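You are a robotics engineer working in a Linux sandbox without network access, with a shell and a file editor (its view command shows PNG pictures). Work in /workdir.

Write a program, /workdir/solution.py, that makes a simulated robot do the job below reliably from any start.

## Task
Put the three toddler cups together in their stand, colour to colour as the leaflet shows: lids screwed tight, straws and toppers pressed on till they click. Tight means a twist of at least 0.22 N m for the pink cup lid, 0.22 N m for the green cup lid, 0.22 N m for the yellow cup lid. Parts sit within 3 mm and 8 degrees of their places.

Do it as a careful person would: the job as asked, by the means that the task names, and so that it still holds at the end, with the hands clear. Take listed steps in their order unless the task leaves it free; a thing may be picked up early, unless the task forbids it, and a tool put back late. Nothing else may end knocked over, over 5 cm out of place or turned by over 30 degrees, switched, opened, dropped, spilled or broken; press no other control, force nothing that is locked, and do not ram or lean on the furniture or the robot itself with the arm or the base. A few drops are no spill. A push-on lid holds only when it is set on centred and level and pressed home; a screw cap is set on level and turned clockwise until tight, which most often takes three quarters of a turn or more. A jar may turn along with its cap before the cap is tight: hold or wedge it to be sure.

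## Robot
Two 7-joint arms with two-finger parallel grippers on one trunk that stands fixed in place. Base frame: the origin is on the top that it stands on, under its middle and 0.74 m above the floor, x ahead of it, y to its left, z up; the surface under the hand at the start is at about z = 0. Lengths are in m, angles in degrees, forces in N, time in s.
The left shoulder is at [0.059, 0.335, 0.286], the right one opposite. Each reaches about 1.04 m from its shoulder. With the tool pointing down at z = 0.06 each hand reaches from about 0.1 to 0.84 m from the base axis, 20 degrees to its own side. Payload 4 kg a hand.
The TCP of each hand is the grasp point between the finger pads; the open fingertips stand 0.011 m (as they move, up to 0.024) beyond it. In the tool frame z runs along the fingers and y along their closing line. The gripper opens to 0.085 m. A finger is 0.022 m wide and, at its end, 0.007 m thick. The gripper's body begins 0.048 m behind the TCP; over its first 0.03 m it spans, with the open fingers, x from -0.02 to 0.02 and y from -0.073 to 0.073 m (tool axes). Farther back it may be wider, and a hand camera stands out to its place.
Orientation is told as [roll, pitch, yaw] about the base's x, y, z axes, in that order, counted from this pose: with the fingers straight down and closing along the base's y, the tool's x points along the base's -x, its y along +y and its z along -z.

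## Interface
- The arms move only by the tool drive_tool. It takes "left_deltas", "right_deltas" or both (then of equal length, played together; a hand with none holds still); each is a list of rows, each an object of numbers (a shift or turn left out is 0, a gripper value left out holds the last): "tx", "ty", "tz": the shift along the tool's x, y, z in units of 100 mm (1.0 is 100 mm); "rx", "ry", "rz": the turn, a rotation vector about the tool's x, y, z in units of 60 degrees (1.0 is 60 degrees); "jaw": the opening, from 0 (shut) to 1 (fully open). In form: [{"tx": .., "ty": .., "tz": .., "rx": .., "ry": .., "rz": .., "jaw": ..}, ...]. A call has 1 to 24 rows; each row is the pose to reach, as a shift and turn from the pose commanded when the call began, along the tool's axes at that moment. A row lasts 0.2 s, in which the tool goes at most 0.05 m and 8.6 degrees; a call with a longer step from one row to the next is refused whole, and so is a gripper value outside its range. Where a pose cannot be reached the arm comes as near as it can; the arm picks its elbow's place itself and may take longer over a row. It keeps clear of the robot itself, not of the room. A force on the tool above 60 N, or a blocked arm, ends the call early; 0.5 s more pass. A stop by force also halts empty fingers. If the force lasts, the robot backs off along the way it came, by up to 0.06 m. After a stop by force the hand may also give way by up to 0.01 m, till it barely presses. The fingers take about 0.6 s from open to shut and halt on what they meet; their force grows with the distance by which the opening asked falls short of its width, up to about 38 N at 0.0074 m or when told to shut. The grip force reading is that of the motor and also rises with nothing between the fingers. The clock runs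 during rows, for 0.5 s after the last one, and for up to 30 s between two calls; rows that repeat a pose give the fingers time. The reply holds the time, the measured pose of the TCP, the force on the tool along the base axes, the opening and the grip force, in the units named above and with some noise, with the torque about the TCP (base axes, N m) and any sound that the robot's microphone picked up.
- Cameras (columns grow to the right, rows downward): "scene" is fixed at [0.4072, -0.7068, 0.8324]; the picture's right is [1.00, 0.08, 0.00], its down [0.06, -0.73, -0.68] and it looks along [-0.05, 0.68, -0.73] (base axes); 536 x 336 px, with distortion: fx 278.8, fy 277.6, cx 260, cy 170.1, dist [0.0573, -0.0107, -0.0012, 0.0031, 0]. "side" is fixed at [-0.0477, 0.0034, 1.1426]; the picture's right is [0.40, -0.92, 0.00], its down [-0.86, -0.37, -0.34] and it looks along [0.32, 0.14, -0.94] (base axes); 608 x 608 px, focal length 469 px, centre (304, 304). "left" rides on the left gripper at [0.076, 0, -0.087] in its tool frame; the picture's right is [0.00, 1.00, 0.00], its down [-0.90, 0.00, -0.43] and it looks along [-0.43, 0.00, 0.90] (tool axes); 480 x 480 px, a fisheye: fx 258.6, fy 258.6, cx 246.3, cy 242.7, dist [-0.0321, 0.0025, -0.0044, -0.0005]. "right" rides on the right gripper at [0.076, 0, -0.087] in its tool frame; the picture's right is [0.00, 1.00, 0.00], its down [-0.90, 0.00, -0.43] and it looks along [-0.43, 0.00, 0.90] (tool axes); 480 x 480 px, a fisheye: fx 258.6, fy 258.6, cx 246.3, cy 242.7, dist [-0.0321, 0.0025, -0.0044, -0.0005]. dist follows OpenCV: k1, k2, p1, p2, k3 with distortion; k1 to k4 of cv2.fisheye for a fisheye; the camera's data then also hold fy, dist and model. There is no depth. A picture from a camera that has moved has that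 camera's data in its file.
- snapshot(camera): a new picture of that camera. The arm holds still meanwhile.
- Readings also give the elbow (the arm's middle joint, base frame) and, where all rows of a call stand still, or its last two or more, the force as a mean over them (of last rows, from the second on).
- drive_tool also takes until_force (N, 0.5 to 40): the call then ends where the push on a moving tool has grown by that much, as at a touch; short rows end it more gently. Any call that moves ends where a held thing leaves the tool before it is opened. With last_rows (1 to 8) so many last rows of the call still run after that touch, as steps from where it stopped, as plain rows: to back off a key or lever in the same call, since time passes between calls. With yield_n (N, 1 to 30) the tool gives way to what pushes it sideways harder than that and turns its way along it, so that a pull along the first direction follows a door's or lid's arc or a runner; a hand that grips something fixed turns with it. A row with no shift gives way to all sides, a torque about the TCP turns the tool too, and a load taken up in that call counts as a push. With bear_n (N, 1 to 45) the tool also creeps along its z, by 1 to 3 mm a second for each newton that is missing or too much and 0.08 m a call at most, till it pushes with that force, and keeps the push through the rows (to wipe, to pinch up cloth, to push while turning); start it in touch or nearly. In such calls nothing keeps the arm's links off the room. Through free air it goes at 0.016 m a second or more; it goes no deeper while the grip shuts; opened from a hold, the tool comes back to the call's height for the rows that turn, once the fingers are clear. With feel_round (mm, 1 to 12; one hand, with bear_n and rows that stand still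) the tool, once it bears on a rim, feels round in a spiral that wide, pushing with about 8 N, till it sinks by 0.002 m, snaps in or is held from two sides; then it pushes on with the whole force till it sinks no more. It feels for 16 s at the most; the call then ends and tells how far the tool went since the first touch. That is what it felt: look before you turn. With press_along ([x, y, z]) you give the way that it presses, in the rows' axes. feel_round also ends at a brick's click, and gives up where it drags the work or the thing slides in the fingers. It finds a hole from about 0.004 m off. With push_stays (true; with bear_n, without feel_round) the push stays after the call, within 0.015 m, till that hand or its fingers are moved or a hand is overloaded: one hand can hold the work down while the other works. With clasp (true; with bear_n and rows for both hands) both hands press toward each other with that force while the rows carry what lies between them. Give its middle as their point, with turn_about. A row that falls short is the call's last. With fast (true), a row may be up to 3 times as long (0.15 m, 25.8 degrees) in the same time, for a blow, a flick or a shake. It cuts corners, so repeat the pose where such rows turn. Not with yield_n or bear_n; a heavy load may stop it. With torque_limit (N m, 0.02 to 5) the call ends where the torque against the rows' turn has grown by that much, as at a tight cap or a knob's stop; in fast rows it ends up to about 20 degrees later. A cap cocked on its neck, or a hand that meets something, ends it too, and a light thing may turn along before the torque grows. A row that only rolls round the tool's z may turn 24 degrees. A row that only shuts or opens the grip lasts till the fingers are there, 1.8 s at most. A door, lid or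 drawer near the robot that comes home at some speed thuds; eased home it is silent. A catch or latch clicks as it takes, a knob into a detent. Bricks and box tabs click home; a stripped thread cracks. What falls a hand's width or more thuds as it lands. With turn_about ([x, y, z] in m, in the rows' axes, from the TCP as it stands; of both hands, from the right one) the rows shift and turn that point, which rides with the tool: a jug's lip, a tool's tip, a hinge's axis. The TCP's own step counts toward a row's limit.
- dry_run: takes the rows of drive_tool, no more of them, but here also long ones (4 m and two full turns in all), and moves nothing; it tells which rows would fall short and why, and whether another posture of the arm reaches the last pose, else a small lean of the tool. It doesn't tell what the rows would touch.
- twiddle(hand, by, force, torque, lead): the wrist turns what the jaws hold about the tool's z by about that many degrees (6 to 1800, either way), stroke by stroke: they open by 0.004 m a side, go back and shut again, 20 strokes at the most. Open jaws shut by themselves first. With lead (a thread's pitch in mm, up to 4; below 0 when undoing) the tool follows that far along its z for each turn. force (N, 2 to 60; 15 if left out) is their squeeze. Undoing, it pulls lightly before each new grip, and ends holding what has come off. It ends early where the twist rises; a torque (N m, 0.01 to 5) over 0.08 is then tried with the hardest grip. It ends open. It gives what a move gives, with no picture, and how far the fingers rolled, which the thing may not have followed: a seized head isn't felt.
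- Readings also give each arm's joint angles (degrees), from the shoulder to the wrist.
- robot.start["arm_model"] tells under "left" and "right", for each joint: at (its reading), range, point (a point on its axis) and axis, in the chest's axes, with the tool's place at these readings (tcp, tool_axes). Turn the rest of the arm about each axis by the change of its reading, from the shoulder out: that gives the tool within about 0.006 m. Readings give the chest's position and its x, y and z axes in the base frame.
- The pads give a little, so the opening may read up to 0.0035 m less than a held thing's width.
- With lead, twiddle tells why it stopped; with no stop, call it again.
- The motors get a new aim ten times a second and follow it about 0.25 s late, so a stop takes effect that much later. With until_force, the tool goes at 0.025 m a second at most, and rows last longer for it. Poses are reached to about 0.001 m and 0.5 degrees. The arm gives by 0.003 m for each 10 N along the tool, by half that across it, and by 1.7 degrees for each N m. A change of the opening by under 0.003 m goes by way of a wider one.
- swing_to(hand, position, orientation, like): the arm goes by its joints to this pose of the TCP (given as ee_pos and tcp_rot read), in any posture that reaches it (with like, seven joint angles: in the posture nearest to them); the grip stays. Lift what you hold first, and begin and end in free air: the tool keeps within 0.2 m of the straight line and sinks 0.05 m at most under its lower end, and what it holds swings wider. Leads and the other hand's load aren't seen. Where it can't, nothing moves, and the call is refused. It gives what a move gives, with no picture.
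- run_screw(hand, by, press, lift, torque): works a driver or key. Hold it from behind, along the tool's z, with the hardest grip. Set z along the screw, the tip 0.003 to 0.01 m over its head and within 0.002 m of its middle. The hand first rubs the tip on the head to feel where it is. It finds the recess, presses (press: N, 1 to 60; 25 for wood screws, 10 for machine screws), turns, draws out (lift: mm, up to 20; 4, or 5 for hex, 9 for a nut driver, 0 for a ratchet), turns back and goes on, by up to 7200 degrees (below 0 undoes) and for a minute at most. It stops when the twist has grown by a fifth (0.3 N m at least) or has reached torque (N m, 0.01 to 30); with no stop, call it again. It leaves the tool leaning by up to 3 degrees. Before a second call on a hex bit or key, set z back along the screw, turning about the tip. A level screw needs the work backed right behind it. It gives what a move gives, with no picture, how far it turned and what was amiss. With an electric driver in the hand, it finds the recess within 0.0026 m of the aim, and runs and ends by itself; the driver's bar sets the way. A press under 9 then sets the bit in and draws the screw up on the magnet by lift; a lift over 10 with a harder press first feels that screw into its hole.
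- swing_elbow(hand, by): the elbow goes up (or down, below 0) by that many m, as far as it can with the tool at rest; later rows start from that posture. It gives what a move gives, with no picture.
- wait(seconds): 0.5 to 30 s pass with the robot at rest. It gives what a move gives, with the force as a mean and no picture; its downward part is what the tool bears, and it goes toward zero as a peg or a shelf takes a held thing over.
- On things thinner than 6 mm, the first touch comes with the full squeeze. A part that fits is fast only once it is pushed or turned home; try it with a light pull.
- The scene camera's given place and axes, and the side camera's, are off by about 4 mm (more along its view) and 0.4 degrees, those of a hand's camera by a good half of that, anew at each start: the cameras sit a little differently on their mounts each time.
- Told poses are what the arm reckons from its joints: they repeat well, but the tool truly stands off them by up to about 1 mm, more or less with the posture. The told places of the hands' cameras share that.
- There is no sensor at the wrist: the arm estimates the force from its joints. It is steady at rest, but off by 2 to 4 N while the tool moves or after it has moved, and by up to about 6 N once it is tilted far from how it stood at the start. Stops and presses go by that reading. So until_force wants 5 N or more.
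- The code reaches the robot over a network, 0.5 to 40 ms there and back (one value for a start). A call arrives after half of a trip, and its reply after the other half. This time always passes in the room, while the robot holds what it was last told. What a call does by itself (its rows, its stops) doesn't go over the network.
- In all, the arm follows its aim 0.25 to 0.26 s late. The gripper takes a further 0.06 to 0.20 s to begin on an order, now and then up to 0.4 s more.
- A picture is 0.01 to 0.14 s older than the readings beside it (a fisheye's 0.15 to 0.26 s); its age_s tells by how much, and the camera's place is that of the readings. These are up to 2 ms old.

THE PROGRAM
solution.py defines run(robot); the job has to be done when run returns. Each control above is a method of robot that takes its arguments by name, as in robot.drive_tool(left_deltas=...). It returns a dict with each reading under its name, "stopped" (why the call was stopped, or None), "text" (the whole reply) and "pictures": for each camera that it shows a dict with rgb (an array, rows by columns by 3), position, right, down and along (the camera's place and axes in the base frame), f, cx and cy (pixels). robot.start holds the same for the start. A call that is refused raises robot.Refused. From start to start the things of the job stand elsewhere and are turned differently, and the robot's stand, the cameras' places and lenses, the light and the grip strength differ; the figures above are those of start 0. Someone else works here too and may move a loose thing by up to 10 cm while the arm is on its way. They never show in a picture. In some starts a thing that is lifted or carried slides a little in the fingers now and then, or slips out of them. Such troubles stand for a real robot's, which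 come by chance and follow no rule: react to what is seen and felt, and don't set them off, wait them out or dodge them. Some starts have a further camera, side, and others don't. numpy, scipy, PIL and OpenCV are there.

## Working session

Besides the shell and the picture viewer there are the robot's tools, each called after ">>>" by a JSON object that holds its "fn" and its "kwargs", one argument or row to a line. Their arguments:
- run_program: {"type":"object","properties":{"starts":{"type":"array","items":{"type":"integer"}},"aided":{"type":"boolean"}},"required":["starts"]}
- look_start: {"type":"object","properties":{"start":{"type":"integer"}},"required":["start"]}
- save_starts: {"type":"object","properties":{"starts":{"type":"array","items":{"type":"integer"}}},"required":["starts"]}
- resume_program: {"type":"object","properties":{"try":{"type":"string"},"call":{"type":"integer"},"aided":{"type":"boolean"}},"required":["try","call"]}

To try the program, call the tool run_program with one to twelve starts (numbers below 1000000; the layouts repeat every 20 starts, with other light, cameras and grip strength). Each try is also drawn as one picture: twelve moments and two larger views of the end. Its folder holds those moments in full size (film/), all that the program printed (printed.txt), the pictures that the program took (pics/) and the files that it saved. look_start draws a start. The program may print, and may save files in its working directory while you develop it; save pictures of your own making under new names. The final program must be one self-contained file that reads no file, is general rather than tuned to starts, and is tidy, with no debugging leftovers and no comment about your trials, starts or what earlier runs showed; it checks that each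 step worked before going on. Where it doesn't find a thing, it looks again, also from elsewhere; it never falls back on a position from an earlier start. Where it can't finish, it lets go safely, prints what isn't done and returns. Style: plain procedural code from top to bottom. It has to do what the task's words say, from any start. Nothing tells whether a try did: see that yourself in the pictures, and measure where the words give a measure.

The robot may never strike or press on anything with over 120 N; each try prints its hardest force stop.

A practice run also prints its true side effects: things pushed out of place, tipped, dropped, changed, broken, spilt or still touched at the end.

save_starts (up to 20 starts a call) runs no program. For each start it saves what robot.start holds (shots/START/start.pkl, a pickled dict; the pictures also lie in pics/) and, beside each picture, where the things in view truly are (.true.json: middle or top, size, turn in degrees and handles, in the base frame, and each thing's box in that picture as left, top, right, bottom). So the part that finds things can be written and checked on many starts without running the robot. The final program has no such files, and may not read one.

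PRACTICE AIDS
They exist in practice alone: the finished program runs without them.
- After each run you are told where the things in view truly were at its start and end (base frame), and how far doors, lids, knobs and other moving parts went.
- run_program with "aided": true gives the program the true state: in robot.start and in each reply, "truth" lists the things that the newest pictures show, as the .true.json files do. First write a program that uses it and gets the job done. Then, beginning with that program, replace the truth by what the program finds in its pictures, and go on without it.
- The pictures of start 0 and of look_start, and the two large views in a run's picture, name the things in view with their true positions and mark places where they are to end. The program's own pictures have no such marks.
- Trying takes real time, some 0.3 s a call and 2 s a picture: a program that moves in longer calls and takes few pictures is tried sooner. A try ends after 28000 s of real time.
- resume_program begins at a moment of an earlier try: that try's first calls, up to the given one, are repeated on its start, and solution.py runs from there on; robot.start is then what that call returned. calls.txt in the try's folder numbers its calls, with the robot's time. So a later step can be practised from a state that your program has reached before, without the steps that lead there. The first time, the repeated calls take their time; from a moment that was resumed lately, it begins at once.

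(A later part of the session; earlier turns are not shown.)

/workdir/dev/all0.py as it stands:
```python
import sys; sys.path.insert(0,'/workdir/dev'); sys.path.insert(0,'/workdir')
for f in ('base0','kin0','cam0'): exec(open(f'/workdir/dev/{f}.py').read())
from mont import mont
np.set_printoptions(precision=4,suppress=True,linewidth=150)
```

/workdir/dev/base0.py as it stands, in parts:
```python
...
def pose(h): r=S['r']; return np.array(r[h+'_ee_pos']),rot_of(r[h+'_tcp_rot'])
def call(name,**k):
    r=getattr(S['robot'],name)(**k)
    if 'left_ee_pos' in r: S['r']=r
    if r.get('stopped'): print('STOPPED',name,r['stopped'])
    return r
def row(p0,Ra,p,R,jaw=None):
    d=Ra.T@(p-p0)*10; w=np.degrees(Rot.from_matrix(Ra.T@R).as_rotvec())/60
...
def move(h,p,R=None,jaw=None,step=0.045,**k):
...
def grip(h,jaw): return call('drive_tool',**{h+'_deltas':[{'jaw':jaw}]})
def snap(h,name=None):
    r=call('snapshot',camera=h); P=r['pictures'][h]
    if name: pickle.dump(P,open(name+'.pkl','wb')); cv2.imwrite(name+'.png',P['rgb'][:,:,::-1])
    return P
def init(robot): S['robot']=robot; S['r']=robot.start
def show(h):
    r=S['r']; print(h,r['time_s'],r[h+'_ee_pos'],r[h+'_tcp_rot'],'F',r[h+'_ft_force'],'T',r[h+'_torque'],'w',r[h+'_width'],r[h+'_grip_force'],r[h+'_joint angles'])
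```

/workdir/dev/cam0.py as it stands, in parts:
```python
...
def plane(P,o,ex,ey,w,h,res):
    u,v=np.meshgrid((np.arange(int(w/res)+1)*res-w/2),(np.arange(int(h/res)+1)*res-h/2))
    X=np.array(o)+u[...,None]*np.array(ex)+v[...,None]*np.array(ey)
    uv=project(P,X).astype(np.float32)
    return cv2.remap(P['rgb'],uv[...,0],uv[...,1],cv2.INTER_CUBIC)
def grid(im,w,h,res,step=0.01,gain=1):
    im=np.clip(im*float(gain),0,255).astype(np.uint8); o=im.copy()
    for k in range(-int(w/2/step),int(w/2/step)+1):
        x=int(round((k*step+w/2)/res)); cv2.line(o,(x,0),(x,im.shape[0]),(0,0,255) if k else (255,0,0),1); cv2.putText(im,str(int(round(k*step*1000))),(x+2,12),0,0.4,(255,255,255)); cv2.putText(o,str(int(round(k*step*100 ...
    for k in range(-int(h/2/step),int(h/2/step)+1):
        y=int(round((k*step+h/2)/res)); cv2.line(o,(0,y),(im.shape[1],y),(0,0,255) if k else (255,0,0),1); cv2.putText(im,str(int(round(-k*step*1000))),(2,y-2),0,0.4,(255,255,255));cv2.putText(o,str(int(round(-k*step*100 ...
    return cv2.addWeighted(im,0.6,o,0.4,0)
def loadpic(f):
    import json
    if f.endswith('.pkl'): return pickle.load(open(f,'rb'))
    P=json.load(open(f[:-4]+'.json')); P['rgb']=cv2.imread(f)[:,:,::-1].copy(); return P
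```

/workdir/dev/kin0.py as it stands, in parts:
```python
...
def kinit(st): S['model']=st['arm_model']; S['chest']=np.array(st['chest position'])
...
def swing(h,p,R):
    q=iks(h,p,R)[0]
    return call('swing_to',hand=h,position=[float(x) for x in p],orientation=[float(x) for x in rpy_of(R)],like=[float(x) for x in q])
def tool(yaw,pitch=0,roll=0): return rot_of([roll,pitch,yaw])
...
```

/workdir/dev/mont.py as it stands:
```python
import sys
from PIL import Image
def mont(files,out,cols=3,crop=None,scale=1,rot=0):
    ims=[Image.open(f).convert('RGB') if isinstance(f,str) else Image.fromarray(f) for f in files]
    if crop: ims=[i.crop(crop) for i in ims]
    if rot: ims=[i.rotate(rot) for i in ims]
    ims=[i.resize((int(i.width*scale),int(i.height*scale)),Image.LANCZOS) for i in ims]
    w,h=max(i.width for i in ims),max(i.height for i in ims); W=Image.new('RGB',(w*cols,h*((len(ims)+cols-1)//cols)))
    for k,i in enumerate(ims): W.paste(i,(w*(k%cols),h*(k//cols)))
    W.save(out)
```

>>> {"fn": "run_program", "kwargs": {
  "starts": [8]
}}

```text
start 8: the program ran to its end; ended at 177 s after 121 calls; force stops 2, the hardest at 64 N; side effects: sc green lid is still touched; picture: runs/003_start8/film.png
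truly, at the start (base frame, m): bamboo cup stand middle [0.311, 0.153, 0.013], turned -87.0 degrees; pink cup boot middle [0.188, 0.263, 0.017], turned 56.0 degrees; pink toddler cup middle [0.373, 0.44, 0.052], turned 42.0 degrees; straw seal middle [0.482, -0.222, 0.019], turned 155.0 degrees; green cup boot middle [0.271, 0.429, 0.021], turned 103.0 degrees; green toddler cup middle [0.402, 0.574, 0.052], turned -160.0 degrees; straw seal middle [0.413, -0.215, 0.053], turned -90.0 degrees; yellow cup boot middle [0.3, 0.57, 0.021], turned -19.0 degrees; yellow toddler cup middle [0.538, 0.607, 0.048], turned 73.0 degrees; straw seal middle [0.173, -0.209, 0.019], turned 155.0 degrees; pink cup lid middle [0.076, -0.227, 0.019], turned -129.0 degrees; pink drinking straw middle [0.083, -0.054, 0.026], turned -104.0 degrees; rabbit topper middle [0.178, 0.465, 0.032], turned 48.0 degrees; green cup lid middle [0.358, -0.138, 0.023], turned -19.0 degrees; green drinking straw middle [0.314, -0.375, 0.026], turned 128.0 degrees; frog topper middle [0.521, 0.483, 0.022], turned -59.0 degrees
truly, at the end (base frame, m): bamboo cup stand middle [0.311, 0.146, 0.013], turned -91.0 degrees; pink cup boot middle [0.188, 0.263, 0.017], turned 56.0 degrees; pink toddler cup middle [0.368, 0.487, 0.052], turned 44.0 degrees; straw seal middle [0.479, -0.221, 0.019], turned 151.0 degrees; green cup boot middle [0.266, 0.474, 0.021], turned 105.0 degrees; green toddler cup middle [0.315, 0.144, 0.062], turned -168.0 degrees; straw seal middle [0.352, -0.241, 0.049], turned 75.0 degrees; yellow cup boot middle [0.29, 0.615, 0.021], turned -17.0 degrees; yellow toddler cup middle [0.538, 0.607, 0.048], turned 73.0 degrees; straw seal middle [0.17, -0.209, 0.019], turned 155.0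 degrees; pink cup lid middle [0.076, -0.227, 0.019], turned -129.0 degrees; pink drinking straw middle [0.083, -0.054, 0.026], turned -104.0 degrees; rabbit topper middle [0.172, 0.506, 0.032], turned 50.0 degrees; green cup lid middle [0.361, 0.0, 0.269], turned -71.0 degrees; green drinking straw middle [0.314, -0.375, 0.026], turned 128.0 degrees; frog topper middle [0.521, 0.516, 0.022], turned -62.0 degrees
.8 1.3] []
  z 0.0560 [0.3167, 0.1539, 0.0557] [1.3 1.  2.7] []
  z 0.0540 [0.3177, 0.1528, 0.0549] [0.9 1.2 2.9] []
  z 0.0520 [0.317, 0.1534, 0.0518] [1.5 0.1 2.8] []
  z 0.0500 [0.3163, 0.1539, 0.0493] [0.6 1.2 1.9] []
  z 0.0480 [0.3176, 0.1527, 0.0485] [2.3 1.8 1.1] []
  z 0.0460 [0.3164, 0.1537, 0.0461] [1.4 1.6 0.6] []
  z 0.0440 [0.3175, 0.1527, 0.0437] [1.1 1.1 0.3] []
  z 0.0420 [0.3166, 0.1539, 0.0423] [1.4 2.  1. ] []
  z 0.0400 [0.3175, 0.153, 0.0399] [2.1 1.4 2.8] []
  z 0.0380 [0.3171, 0.1535, 0.0387] [0.9 1.3 4.3] []
  z 0.0360 [0.3171, 0.1536, 0.0386] [-0.1  2.9 14.5] []
  z 0.0340 [0.3173, 0.1535, 0.0385] [-0.2  3.1 22.7] []
grip cup
left 54.5 [0.4026, 0.5744, 0.0855] [-0.1, -0.2, -90.1] F [-1.6, 1.7, -0.7] T [-0.25, -0.29, -0.17] w 0.052 27.1 [-34.9, 32.5, 1.3, 109.0, -1.3, 38.9, -53.0]
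  z 0.1300 [0.3179, 0.1531, 0.1295] [-1.5  0.1  0.4] []
  z 0.1270 [0.3168, 0.1532, 0.1272] [-0.7  0.3 -0.1] []
  z 0.1240 [0.3171, 0.154, 0.1241] [-1.6 -0.5 -0.4] []
  z 0.1210 [0.3169, 0.1531, 0.1206] [-2.  -0.6 -0.9] []
  z 0.1180 [0.3163, 0.1533, 0.1183] [-2.5  0.  -1.5] []
  z 0.1150 [0.3175, 0.1532, 0.115] [-1.6  0.1 -1.2] []
  z 0.1120 [0.3167, 0.1537, 0.1116] [-3.2 -1.7 -2.2] []
  z 0.1090 [0.3171, 0.1532, 0.1092] [-3.  -1.  -1.9] []
  z 0.1060 [0.3175, 0.153, 0.1064] [-3.9  0.  -1.2] []
  z 0.1030 [0.3172, 0.1524, 0.1055] [-3.9 -0.1  5.9] []
  z 0.1000 [0.3173, 0.1514, 0.105] [-6.5 -3.  17.1] []
grip seal
right 114.2 [0.4131, -0.215, 0.1043] [0.0, -0.3, 89.8] F [-0.6, 0.4, -0.7] T [0.12, -0.01, 0.01] w 0.0484 27.2 [18.0, 25.6, 0.6, 117.4, -1.0, 36.9, -106.9]
STOPPED swing_to stopped (left hand): the force on the tool passed its limit at 60 N (the readings are from after the stop); the commanded pose is now the measured one
STOPPED swing_to stopped (left hand): the force on the tool passed its limit at 64 N (the readings are from after the stop); the commanded pose is now the measured one
  z 0.1380 [0.3162, 0.1542, 0.1387] [-0.5  0.9  3.3] []
  z 0.1360 [0.3177, 0.1538, 0.1381] [-1.2  0.7  6.5] []
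  z 0.1340 [0.3176, 0.1553, 0.1376] [-1.   2.3 10.2] []
  z 0.1320 [0.3171, 0.1558, 0.1372] [-1.   5.4 16.4] []
STOPPED drive_tool stopped in row 2 (right hand): the force on the tool changed by as much as was asked; the commanded pose now lies on the row's line, as far along as the tool got
grip lid
right 155.1 [0.3593, -0.1368, 0.0545] [-0.2, -0.1, 89.9] F [1.8, 1.2, 1.1] T [-0.06, 0.19, 0.0] w 0.0244 28.1 [33.1, 31.0, 0.7, 123.0, -0.8, 25.8, -122.0]
```

```bash
cd /workdir; python3 - <<'E'
exec(open('dev/all0.py').read())
d='runs/003_start8/'
print(open(d+'printed.txt').read()[:600])
mont([d+f+'.png' for f in 'boot_at boot_over boot_in cup_at cup_over cup_in seal_at seal_over seal_in cup_side0 seal_side0 lid_side0'.split()],'v/a.png',4,crop=(40,0,440,400),scale=1.0)
E
cat runs/003_start8/calls.txt | awk '{printf "%s:%s:%s ", $1,$2,substr($4,1,5)}'
```

```text
STOPPED drive_tool stopped in row 2 (left hand): the force on the tool changed by as much as was asked; the commanded pose now lies on the row's line, as far along as the tool got
grip boot
left 22.1 [0.2712, 0.429, 0.0752] [-10.2, 0.2, -90.0] F [-1.6, 1.2, 0.1] T [-0.28, -0.11, -0.17] w 0.0 22.8 [-19.0, 23.4, 2.0, 134.9, 5.7, 31.3, -74.3]
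  z 0.0600 [0.3168, 0.1536, 0.0596] [ 1.6 -0.3  1.1] []
  z 0.0580 [0.3167, 0.1524, 0.0579] [1.3 0.8 1.3] []
  z 0.0560 [0.3167, 0.1539, 0.0557] [1.3 1.  2.7] []
  z 0.0540 [0.3177, 0.1528, 0.0549] [0.9 1.2 2.9] []
  z 0.0520 [0.317, 0.1534, 0.0518] [1.5 0.1
1:4.0:swing 2:15.6:swing 3:16.9:swing 4:18.1:drive 5:18.1:snaps 6:20.6:drive 7:20.6:snaps 8:22.1:drive 9:23.4:drive 10:23.4:snaps 11:24.5:drive 12:27.4:swing 13:28.7:drive 14:28.7:snaps 15:29.4:drive 16:30.4:wait 17:31.2:drive 18:31.9:drive 19:32.6:drive 20:33.3:drive 21:34.0:drive 22:34.7:drive 23:35.4:drive 24:36.1:drive 25:36.8:drive 26:37.5:drive 27:38.2:drive 28:38.9:drive 29:39.6:drive 30:40.3:drive 31:42.0:drive 32:43.1:drive 33:43.1:snaps 34:44.4:drive 35:48.2:swing 36:49.1:drive 37:49.1:snaps 38:52.8:drive 39:52.8:snaps 40:54.5:drive 41:55.8:drive 42:55.8:snaps 43:60.7:swing 44:62.0:drive 45:71.7:swing 46:72.5:drive 47:73.2:drive 48:73.3:snaps 49:75.5:drive 50:75.5:snaps 51:76.4:drive 52:85.5:swing 53:88.7:swing 54:89.6:drive 55:89.6:snaps 56:90.4:drive 57:91.4:wait 58:92.1:drive 59:92.8:drive 60:93.5:drive 61:94.2:drive 62:94.9:drive 63:95.6:drive 64:96.3:drive 65:97.0:drive 66:97.7:drive 67:98.4:drive 68:99.1:drive 69:100.5:drive 70:101.4:drive 71:101.4:snaps 72:102.5:drive 73:105.8:swing 74:107.7:swing 75:108.6:drive 76:108.6:snaps 77:112.3:drive 78:112.3:snaps 79:114.2:drive 80:115.5:drive 81:115.5:snaps 82:117.7:swing 83:119.0:drive 84:125.0:swing 85:128.1:drive 86:128.8:drive 87:128.8:snaps 88:131.0:drive 89:131.0:snaps 90:131.9:drive 91:135.3:swing 92:137.9:swing 93:137.9:snaps 94:139.1:drive 95:140.1:wait 96:140.8:drive 97:141.5:drive 98:142.2:drive 99:142.9:drive 100:144.7:drive 101:145.4:drive 102:145.4:snaps 103:146.7:drive 104:149.4:swing 105:150.7:drive 106:150.7:snaps 107:153.6:drive 108:153.6:snaps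 109:155.1:drive 110:156.7:drive 111:156.7:snaps 112:158.4:swing 113:159.1:drive 114:162.7:swing 115:163.6:drive 116:164.3:drive 117:164.3:snaps 118:166.5:drive 119:166.5:snaps 120:167.5:drive 121:176.6:swing 
```

View /workdir/v/a.png

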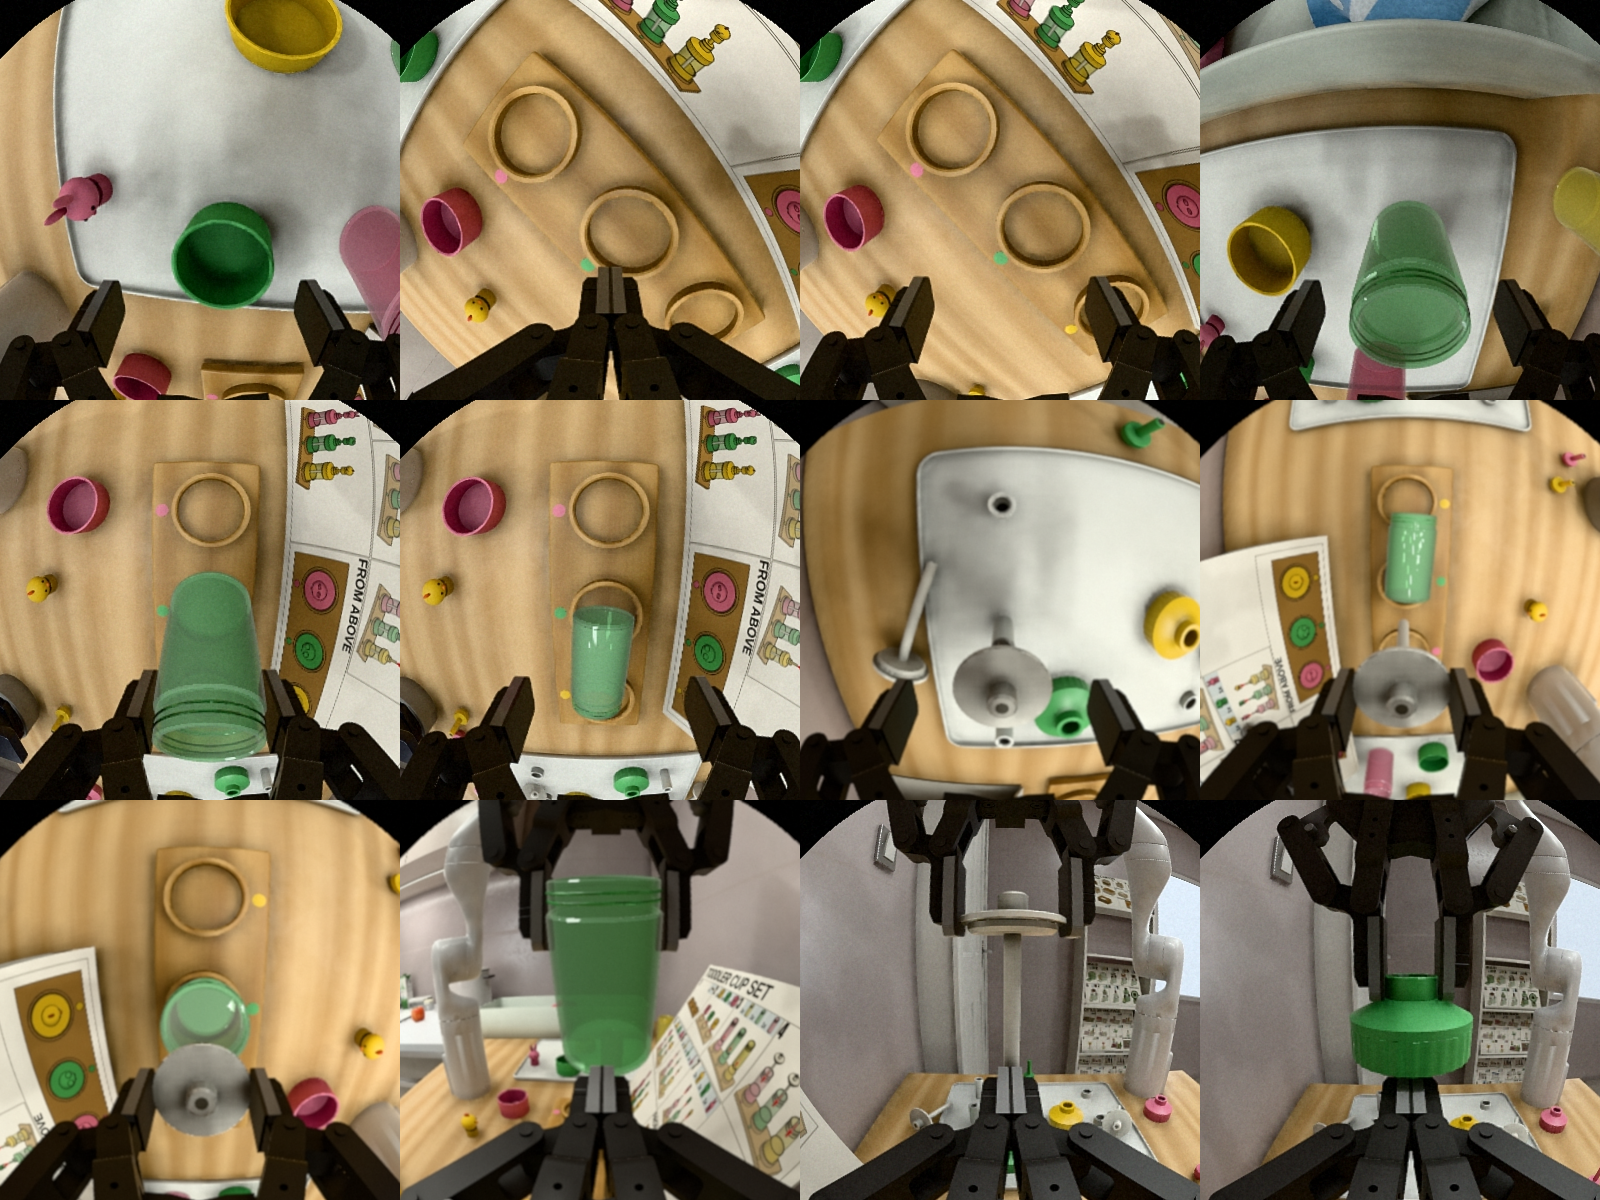

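View /workdir/runs/003_start8/film.png

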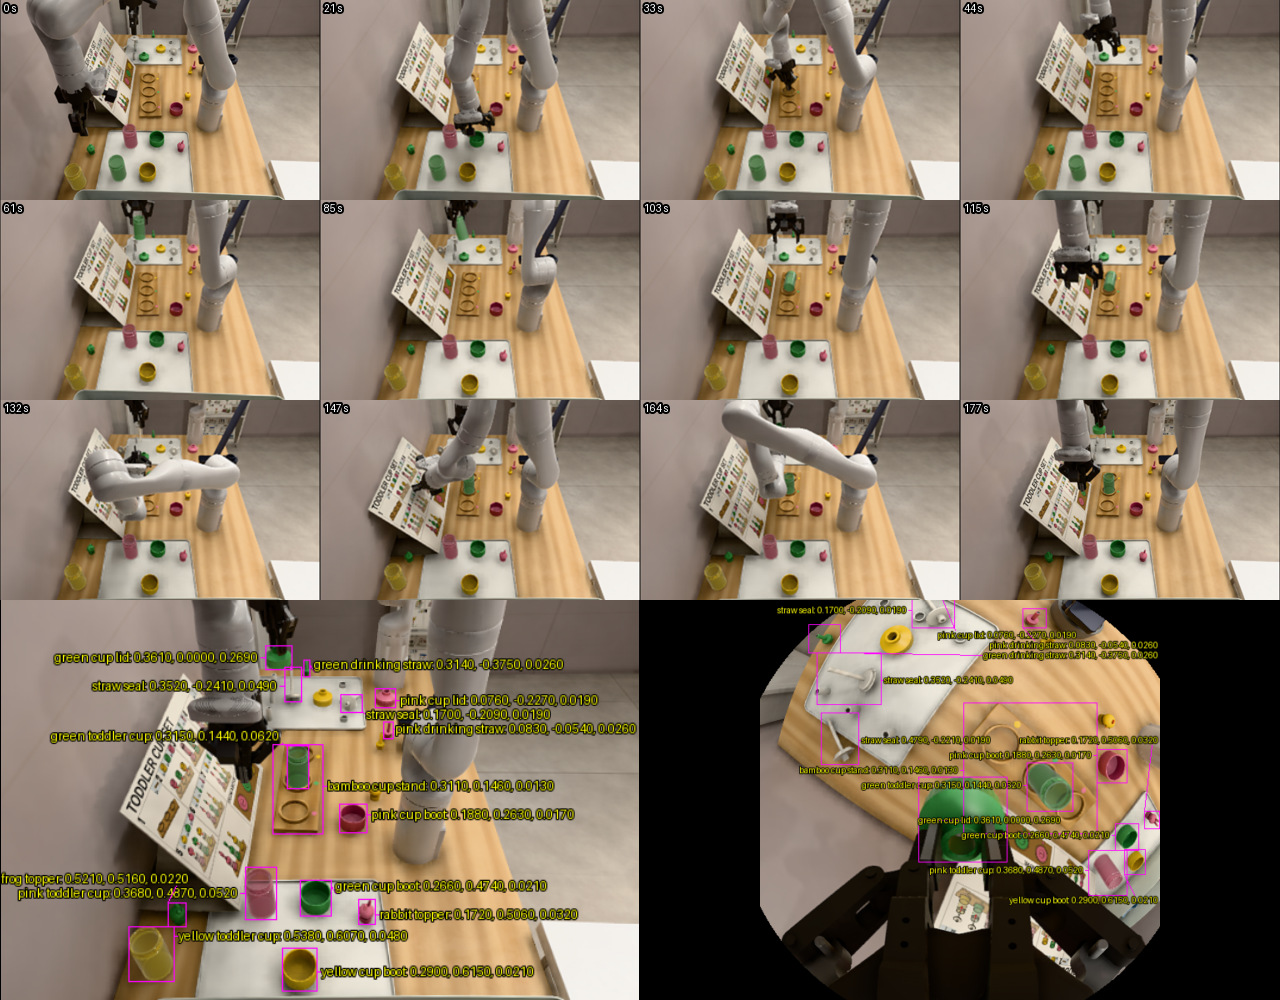

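```bash
cd /workdir; python3 - <<'E'
exec(open('dev/all0.py').read())
d='runs/003_start8/'
ims=[]
for n,zo in (('cup_side0',-0.03),('seal_side0',-0.04),('seal_side90',-0.04),('lid_side0',-0.03)):
    P=loadpic(d+n+'.pkl'); p,R=pickle.load(open(d+n+'_pose.pkl','rb'))
    v=p-P['position']; v[2]=0; v/=np.linalg.norm(v); print(n,p,P['position'])
    ims.append(grid(plane(P,p+[0,0,zo],np.cross(v,[0,0,1]),[0,0,-1],0.07,0.12,0.00015),0.07,0.12,0.00015,step=0.005,gain=1.2))
mont(ims,'v/a.png',4)
E
```

```text
cup_side0 [0.36   0.     0.3005] [ 0.3592 -0.122   0.2783]
seal_side0 [ 0.3602 -0.0004  0.3   ] [0.3612 0.1205 0.2709]
seal_side90 [0.3598 0.001  0.2996] [0.3612 0.1209 0.2708]
lid_side0 [ 0.3602 -0.0001  0.3004] [0.361  0.119  0.2996]
```

View /workdir/v/a.png

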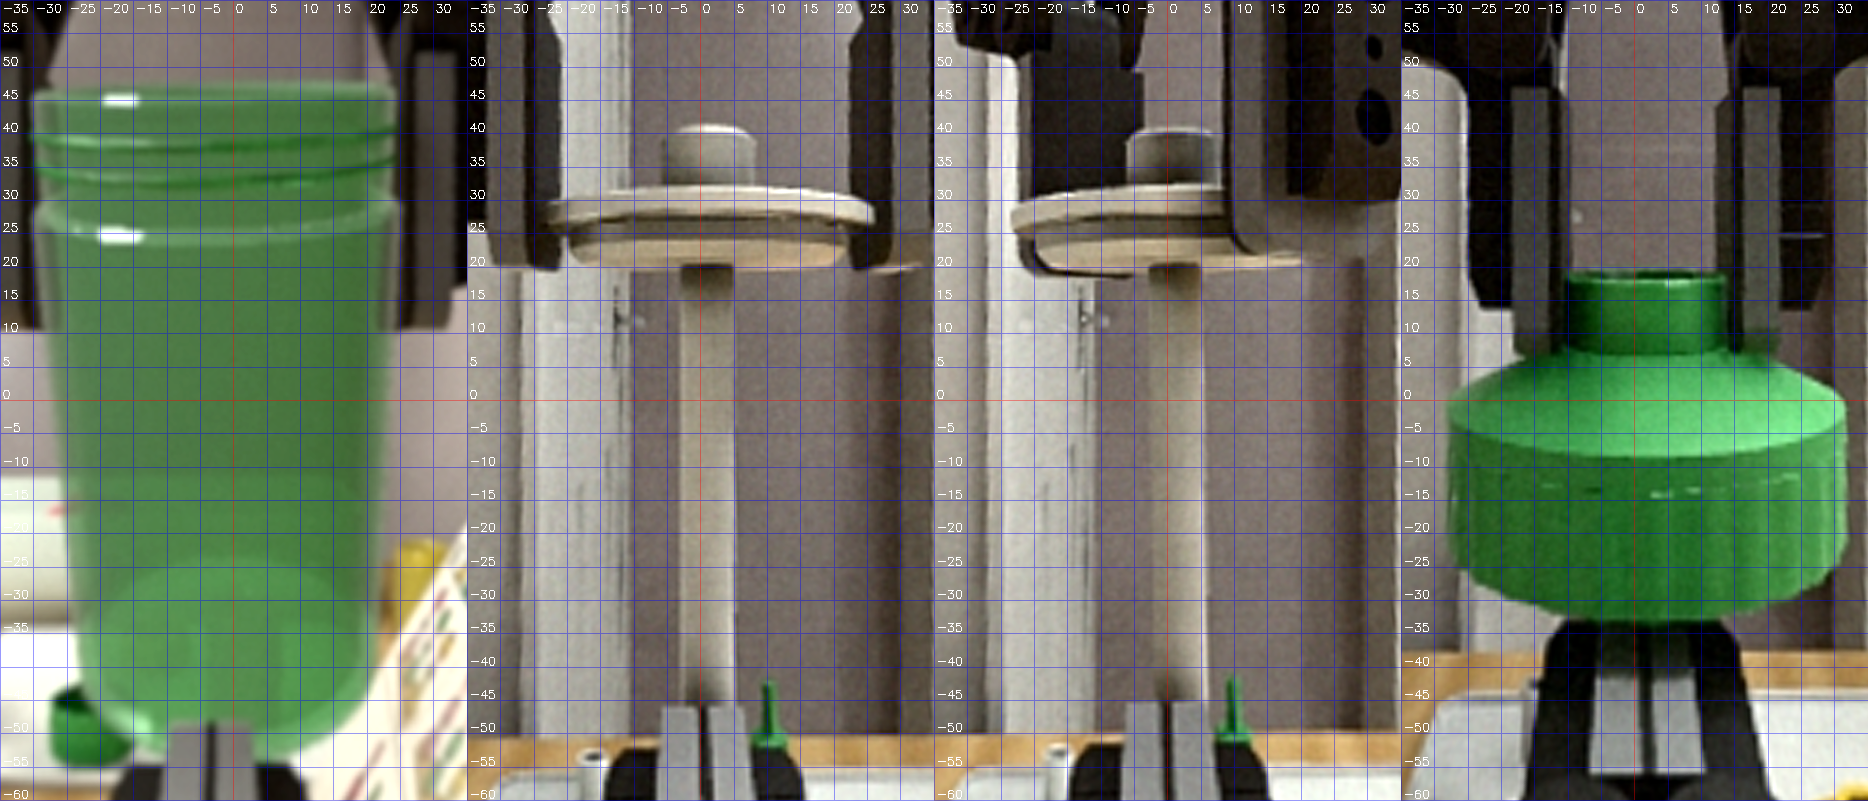

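```bash
cd /workdir; python3 - <<'E'
exec(open('dev/all0.py').read())
d='runs/003_start8/'
mont([d+f+'.png' for f in 'cup_at cup_held cup_over cup_side90 seal_held seal_over lid_hover lid_at'.split()],'v/a.png',4,crop=(80,40,400,400),scale=1.0)
E
```

```text
(no output)
```

View /workdir/v/a.png

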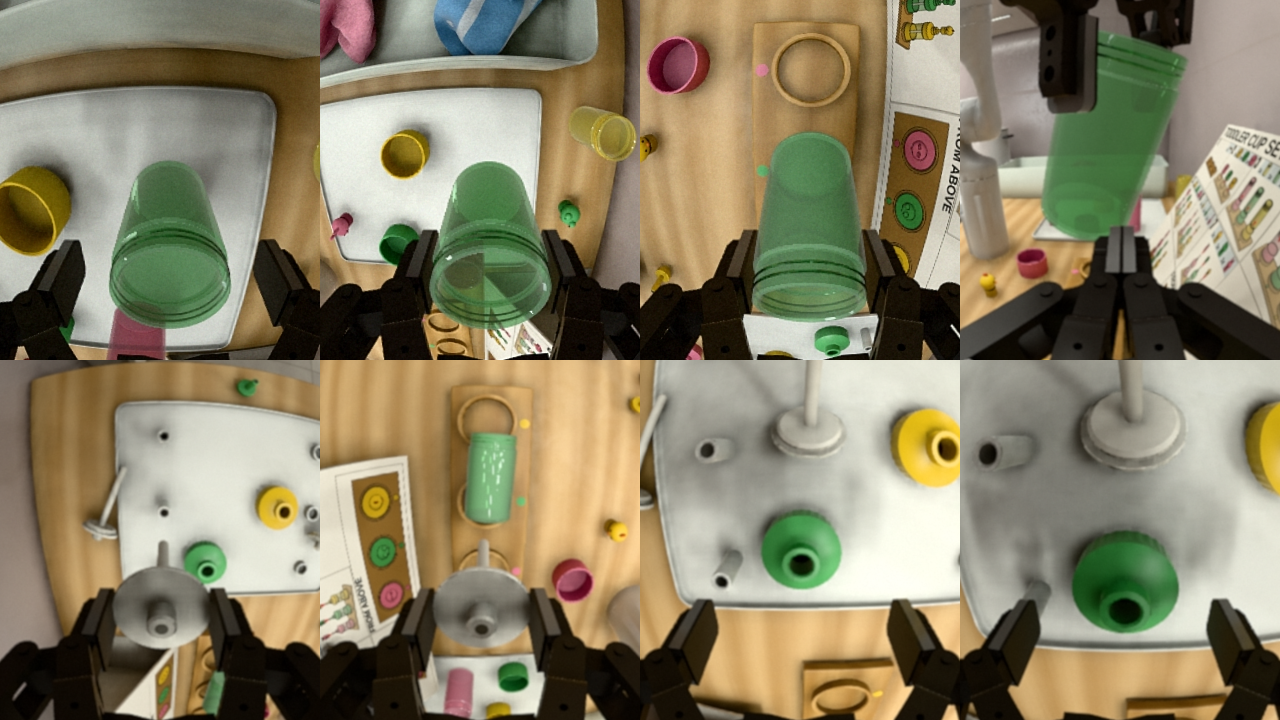

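```bash
cd /workdir; cat > dev/expc.py <<'E'
def other(h): return 'left' if h=='right' else 'right'
HOME={'left':[0.36,0.45,0.3],'right':[0.36,-0.35,0.3]}
YAW={'left':-90,'right':90}
def home(h): p,R=pose(h); move(h,[p[0],p[1],0.3]); move(h,HOME[h],tool(YAW[h]))
def tr(*names,cam='side'):
    r=call('snapshot',camera=cam)
    for t in r.get('truth',[]):
        if any(n in t['name'] for n in names) and ('seal' not in t['name'] or t['centre'][2]>0.04): print('   TRUE',t['name'],t['centre'],t['yaw'],t['tilt'],t['foot_top_z'])
def extra(r): return [l for l in r['text'].split('\n') if not l.startswith(('left_','right_','time_s','chest','left joints','right joints'))]
def pick(h,p,R,name,op=0.9):
    p=np.array(p)
    move(h,[p[0],p[1],0.27],R); move(h,p+[0,0,0.08],R,jaw=op); snap(h,name+'_hover')
    move(h,p+[0,0,0.01],R); move(h,p,R); snap(h,name+'_at'); grip(h,0); print('grip',name); show(h)
    move(h,[p[0],p[1],0.27],R); snap(h,name+'_held')
def down(h,p,R,z0,z1,step=0.002,fmax=15):
    move(h,[p[0],p[1],z0],R); f0=np.array(call('wait',seconds=0.5)[h+'_ft_force'])
    z=z0
    while z>z1:
        z-=step; r=call('drive_tool',**{h+'_deltas':[{'tz':step*10}]}); f=np.array(r[h+'_ft_force'])-f0
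        print('  z %.4f'%z,r[h+'_ee_pos'],np.round(f,1),extra(r))
        if f[2]>fmax: break
def ringpos():
    a=np.radians(-87); return np.array([0.311,0.153])+0.006*np.array([-np.sin(a),np.cos(a)])
E
cat > dev/exp2.py <<'E'
def run(robot):
    init(robot); kinit(robot.start); ring=ringpos()
    home('right'); home('left'); L=tool(-90); R=tool(90)
    pick('left',[0.3,0.57,0.042],tool(-130),'boot')
    move('left',[ring[0],ring[1],0.27],L); move('left',[ring[0],ring[1],0.10]); snap('left','boot_over')
    down('left',ring,L,0.068,0.045,0.003); grip('left',0.9); move('left',[ring[0],ring[1],0.12]); snap('left','boot_in'); tr('yellow cup boot',cam='left'); move('left',[ring[0],ring[1],0.27])
    pick('left',[0.402,0.574,0.09],L,'cup')
    move('left',[ring[0],ring[1],0.27],L); move('left',[ring[0],ring[1],0.17]); snap('left','cup_over')
    down('left',ring,L,0.134,0.09,0.003,25); grip('left',0.9); move('left',[ring[0],ring[1],0.18]); snap('left','cup_in'); tr('yellow cup boot','green toddler',cam='left'); home('left')
    pick('right',[0.413,-0.215,0.1195],R,'seal',0.4)
    move('right',[ring[0],ring[1],0.27],R); snap('right','seal_over')
    down('right',ring,R,0.152,0.12); grip('right',0.4); move('right',[ring[0],ring[1],0.18]); snap('right','seal_in'); tr('seal','green toddler',cam='right'); move('right',[ring[0],ring[1],0.27])
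    pick('right',[0.358,-0.138,0.028],tool(120),'lid',0.85)
    move('right',[ring[0],ring[1],0.27],R); move('right',[ring[0],ring[1],0.17]); snap('right','lid_over')
    down('right',ring,R,0.146,0.11,0.002,10); tr('seal','green toddler','green cup lid',cam='right')
E
cat dev/base0.py dev/kin0.py dev/expc.py dev/exp2.py > solution.py
```

```text
(no output)
```

>>> {"fn": "run_program", "kwargs": {
  "starts": [8],
  "aided": true
}}

```text
start 8: the program ran to its end; ended at 119 s after 131 calls; force stops 0; side effects: pressed on door with the arm or base; picture: runs/004_start8/film.png
truly, at the start (base frame, m): bamboo cup stand middle [0.311, 0.153, 0.013], turned -87.0 degrees; pink cup boot middle [0.188, 0.263, 0.017], turned 56.0 degrees; pink toddler cup middle [0.373, 0.44, 0.052], turned 42.0 degrees; straw seal middle [0.482, -0.222, 0.019], turned 155.0 degrees; green cup boot middle [0.271, 0.429, 0.021], turned 103.0 degrees; green toddler cup middle [0.402, 0.574, 0.052], turned -160.0 degrees; straw seal middle [0.413, -0.215, 0.053], turned -90.0 degrees; yellow cup boot middle [0.3, 0.57, 0.021], turned -19.0 degrees; yellow toddler cup middle [0.538, 0.607, 0.048], turned 73.0 degrees; straw seal middle [0.173, -0.209, 0.019], turned 155.0 degrees; pink cup lid middle [0.076, -0.227, 0.019], turned -129.0 degrees; pink drinking straw middle [0.083, -0.054, 0.026], turned -104.0 degrees; rabbit topper middle [0.178, 0.465, 0.032], turned 48.0 degrees; green cup lid middle [0.358, -0.138, 0.023], turned -19.0 degrees; green drinking straw middle [0.314, -0.375, 0.026], turned 128.0 degrees; frog topper middle [0.521, 0.483, 0.022], turned -59.0 degrees
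truly, at the end (base frame, m): bamboo cup stand middle [0.322, 0.154, 0.013], turned -85.0 degrees; pink cup boot middle [0.188, 0.263, 0.017], turned 56.0 degrees; pink toddler cup middle [0.373, 0.44, 0.052], turned 42.0 degrees; straw seal middle [0.482, -0.222, 0.019], turned 155.0 degrees; green cup boot middle [0.271, 0.429, 0.021], turned 103.0 degrees; green toddler cup middle [0.178, 0.073, 0.026], turned -102.0 degrees; straw seal middle [0.413, -0.215, 0.053], turned -90.0 degrees; yellow cup boot middle [0.321, 0.157, 0.044], turned 70.0 degrees; yellow toddler cup middle [0.538, 0.607, 0.048], turned 73.0 degrees; straw seal middle [0.173, -0.209, 0.019], turned 155.0 degrees; pink cup lid middle [0.076, -0.227, 0.019], turned -129.0 degrees; pink drinking straw middle [0.083, -0.054, 0.026], turned -104.0 degrees; rabbit topper middle [0.178, 0.465, 0.032], turned 48.0 degrees; green cup lid middle [0.358, -0.138, 0.023], turned -19.0 degrees; frog topper middle [0.521, 0.483, 0.022], turned -59.0 degrees; yellow cup lid middle [0.264, -0.22, 0.023], turned 24.0 degrees
 the measured one
  z 0.1440 [0.3177, 0.1532, 0.1439] [ 1.  -0.9  0.2] ['hardest press of base, trunk or arm so far: 344 N', 'stops so far: 33']
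  z 0.1420 [0.3178, 0.1531, 0.1418] [ 0.8 -0.7  0.3] ['hardest press of base, trunk or arm so far: 344 N', 'stops so far: 33']
  z 0.1400 [0.3179, 0.1535, 0.1407] [ 0.5 -0.7  0.5] ['hardest press of base, trunk or arm so far: 344 N', 'stops so far: 33']
  z 0.1380 [0.3177, 0.1535, 0.138] [0.6 0.4 0.2] ['hardest press of base, trunk or arm so far: 344 N', 'stops so far: 33']
  z 0.1360 [0.3176, 0.1534, 0.1361] [ 0.6 -0.1  0.4] ['hardest press of base, trunk or arm so far: 344 N', 'stops so far: 33']
  z 0.1340 [0.3177, 0.1539, 0.1342] [ 0.3 -0.5  0.2] ['hardest press of base, trunk or arm so far: 344 N', 'stops so far: 33']
  z 0.1320 [0.3175, 0.154, 0.1324] [-0.5 -0.3  0.3] ['hardest press of base, trunk or arm so far: 344 N', 'stops so far: 33']
  z 0.1300 [0.3177, 0.1534, 0.1299] [ 0.4 -0.5 -0.4] ['hardest press of base, trunk or arm so far: 344 N', 'stops so far: 33']
  z 0.1280 [0.3175, 0.1535, 0.128] [0.1 0.3 0.4] ['hardest press of base, trunk or arm so far: 344 N', 'stops so far: 33']
  z 0.1260 [0.3175, 0.1536, 0.1256] [ 0.   0.2 -0.2] ['hardest press of base, trunk or arm so far: 344 N', 'stops so far: 33']
  z 0.1240 [0.3174, 0.1538, 0.1235] [ 0.1 -0.4  0.2] ['hardest press of base, trunk or arm so far: 344 N', 'stops so far: 33']
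  z 0.1220 [0.3175, 0.1537, 0.1223] [-0.1 -0.3 -0.1] ['hardest press of base, trunk or arm so far: 344 N', 'stops so far: 33']
  z 0.1200 [0.3175, 0.1538, 0.1202] [ 0.1 -0.1 -0.3] ['hardest press of base, trunk or arm so far: 344 N', 'stops so far: 33']
  z 0.1180 [0.3174, 0.1537, 0.1181] [ 0.8 -0.3 -0.2] ['hardest press of base, trunk or arm so far: 344 N', 'stops so far: 33']
  z 0.1160 [0.3176, 0.1536, 0.1156] [-0.1  0.8 -0.3] ['hardest press of base, trunk or arm so far: 344 N', 'stops so far: 33']
  z 0.1140 [0.3176, 0.154, 0.1145] [-0.2  0.5 -0.2] ['hardest press of base, trunk or arm so far: 344 N', 'stops so far: 33']
  z 0.1120 [0.3176, 0.1538, 0.1127] [-0.3  0.2 -0.1] ['hardest press of base, trunk or arm so far: 344 N', 'stops so far: 33']
  z 0.1100 [0.3175, 0.154, 0.1104] [-0.1  0.1  0. ] ['hardest press of base, trunk or arm so far: 344 N', 'stops so far: 33']
   TRUE green toddler cup [0.178, 0.073, 0.026] -102.0 90 [-0.011, 0.063]
   TRUE straw seal [0.413, -0.215, 0.053] -90.0 0 [0.004, 0.103]
   TRUE green cup lid [0.358, -0.138, 0.023] -19.0 0 [0.004, 0.041]
```

```bash
cd /workdir; d=$(ls -d runs/* | tail -1); echo $d; head -c 3000 $d/printed.txt; tail -2 $d/calls.txt
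```

```text
runs/004_start8
grip boot
left 15.4 [0.2996, 0.5695, 0.0423] [0.1, 0.3, -130.1] F [-0.6, 0.4, 1.0] T [-0.38, -0.16, -0.26] w 0.0585 27.8 [-32.5, 32.2, 17.2, 127.2, -23.7, 23.3, 19.2]
STOPPED drive_tool stopped in row 10 (left hand): the held thing left the tool; the commanded pose is now the measured one
STOPPED drive_tool stopped in row 1 (left hand): the held thing left the tool; the commanded pose is now the measured one
  z 0.0650 [0.3167, 0.1523, 0.0644] [-0.4 -1.5  0.8] []
  z 0.0620 [0.3168, 0.1521, 0.0623] [ 0.7 -0.6  2.1] []
  z 0.0590 [0.3161, 0.152, 0.0587] [1.  0.3 1.1] []
  z 0.0560 [0.3173, 0.1521, 0.0556] [ 0.  -1.4  0.3] []
  z 0.0530 [0.3171, 0.1515, 0.0532] [0.7 0.1 0.9] []
  z 0.0500 [0.3168, 0.1519, 0.0529] [ 1.3 -1.   6.6] []
  z 0.0470 [0.3171, 0.1517, 0.0525] [-1.7  0.4 15.3] []
   TRUE yellow cup boot [0.35, 0.141, 0.043] 82.0 0 [0.026, 0.06]
grip cup
left 43.3 [0.4021, 0.5741, 0.0906] [0.2, 0.0, -89.9] F [-1.2, -0.1, 0.9] T [-0.12, -0.18, -0.07] w 0.052 27.8 [-25.7, 31.9, 14.3, 109.6, -11.9, 39.8, -43.0]
  z 0.1310 [0.3129, 0.1553, 0.1352] [-1.3  1.8 -3.4] []
  z 0.1280 [0.3163, 0.1532, 0.1316] [-0.4 -3.9 -6.6] []
  z 0.1250 [0.316, 0.1532, 0.1311] [-2.  -4.6 -1.3] []
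  z 0.1220 [0.3151, 0.1528, 0.1299] [-2.5 -2.2  3.7] []
  z 0.1190 [0.3153, 0.1525, 0.1263] [-2.2 -2.7  3. ] []
  z 0.1160 [0.3155, 0.1524, 0.1233] [-2.9 -2.   2.9] []
  z 0.1130 [0.3156, 0.1528, 0.1211] [-3.  -3.3  5.6] []
  z 0.1100 [0.316, 0.1521, 0.1187] [-2.5 -3.6  8.4] []
  z 0.1070 [0.3159, 0.1525, 0.1157] [-2.1 -2.3  8.4] []
  z 0.1040 [0.3156, 0.1523, 0.1132] [-0.8 -3.7  7.4] []
  z 0.1010 [0.3156, 0.1525, 0.1105] [-2.3 -2.4 10.2] []
  z 0.0980 [0.3127, 0.1534, 0.1079] [-9.  -2.3 17.6] []
  z 0.0950 [0.3124, 0.1531, 0.1071] [-10.6  -1.9  18.4] []
  z 0.0920 [0.3124, 0.1525, 0.1064] [-12.1  -2.4  25.4] []
   TRUE green toddler cup [0.189, 0.164, 0.034] 58.0 102 [-0.01, 0.078]
   TRUE yellow cup boot [0.321, 0.157, 0.044] 70.0 87 [0.006, 0.083]
STOPPED drive_tool stopped in row 3 (right hand): the arm was blocked (upper arm on something outside); the commanded pose is now the measured one
STOPPED drive_tool stopped in row 3 (right hand): the arm was blocked (upper arm on something outside); the commanded pose is now the measured one
STOPPED drive_tool stopped in row 1 (right hand): the arm was blocked (upper arm on something outside); the commanded pose is now the measured one
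STOPPED drive_tool stopped in row 1 (right hand): the arm was blocked (upper arm on something outside); the commanded pose is now the measured one
grip seal
right 76.1 [0.4305, -0.2369, 0.1978] [-8.9, 3.7, 87.2] F [0.3, 0.0, -0.7] T [0.3, -0.01, 0.05] w 0.0 22.6 [-25.7, 72.6, -115.1, 113.2, 72.0, 109.4, 175.1]
STOPPED drive_tool stopped in row 1 (right hand): the arm was blocked (upper arm on something outside); the commanded pose is now the measured one
STOPPED drive_tool stopped in row 1 (right hand): the arm was blocked (upper arm on something outside); the commanded pose is now the measured130 119.0 s drive_tool
131 119.0 s snapshot
```

```bash
cd /workdir; python3 - <<'E'
s=open('dev/expc.py').read()
s=s.replace("move(h,HOME[h],tool(YAW[h]))","swing(h,HOME[h],tool(YAW[h]))").replace("    move(h,[p[0],p[1],0.27],R); move(h,p+[0,0,0.08]","    swing(h,[p[0],p[1],0.27],R); move(h,p+[0,0,0.08]")
open('dev/expc.py','w').write(s)
s=open('dev/exp2.py').read()
s=s.replace("move('left',[ring[0],ring[1],0.27],L)","swing('left',[ring[0],ring[1],0.27],L)").replace("move('right',[ring[0],ring[1],0.27],R)","swing('right',[ring[0],ring[1],0.27],R)")
open('dev/exp2.py','w').write(s)
s=open('dev/base0.py').read()
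s=s.replace("if r.get('stopped'): print('STOPPED',name,r['stopped'])","if r.get('stopped'):\n        print('STOPPED',name,r['stopped'])\n        if 'blocked' in r['stopped'] or 'left the tool' in r['stopped']: raise RuntimeError('stop')")
open('dev/base0.py','w').write(s)
E
cat dev/base0.py dev/kin0.py dev/expc.py dev/exp2.py > solution.py
```

```text
(no output)
```

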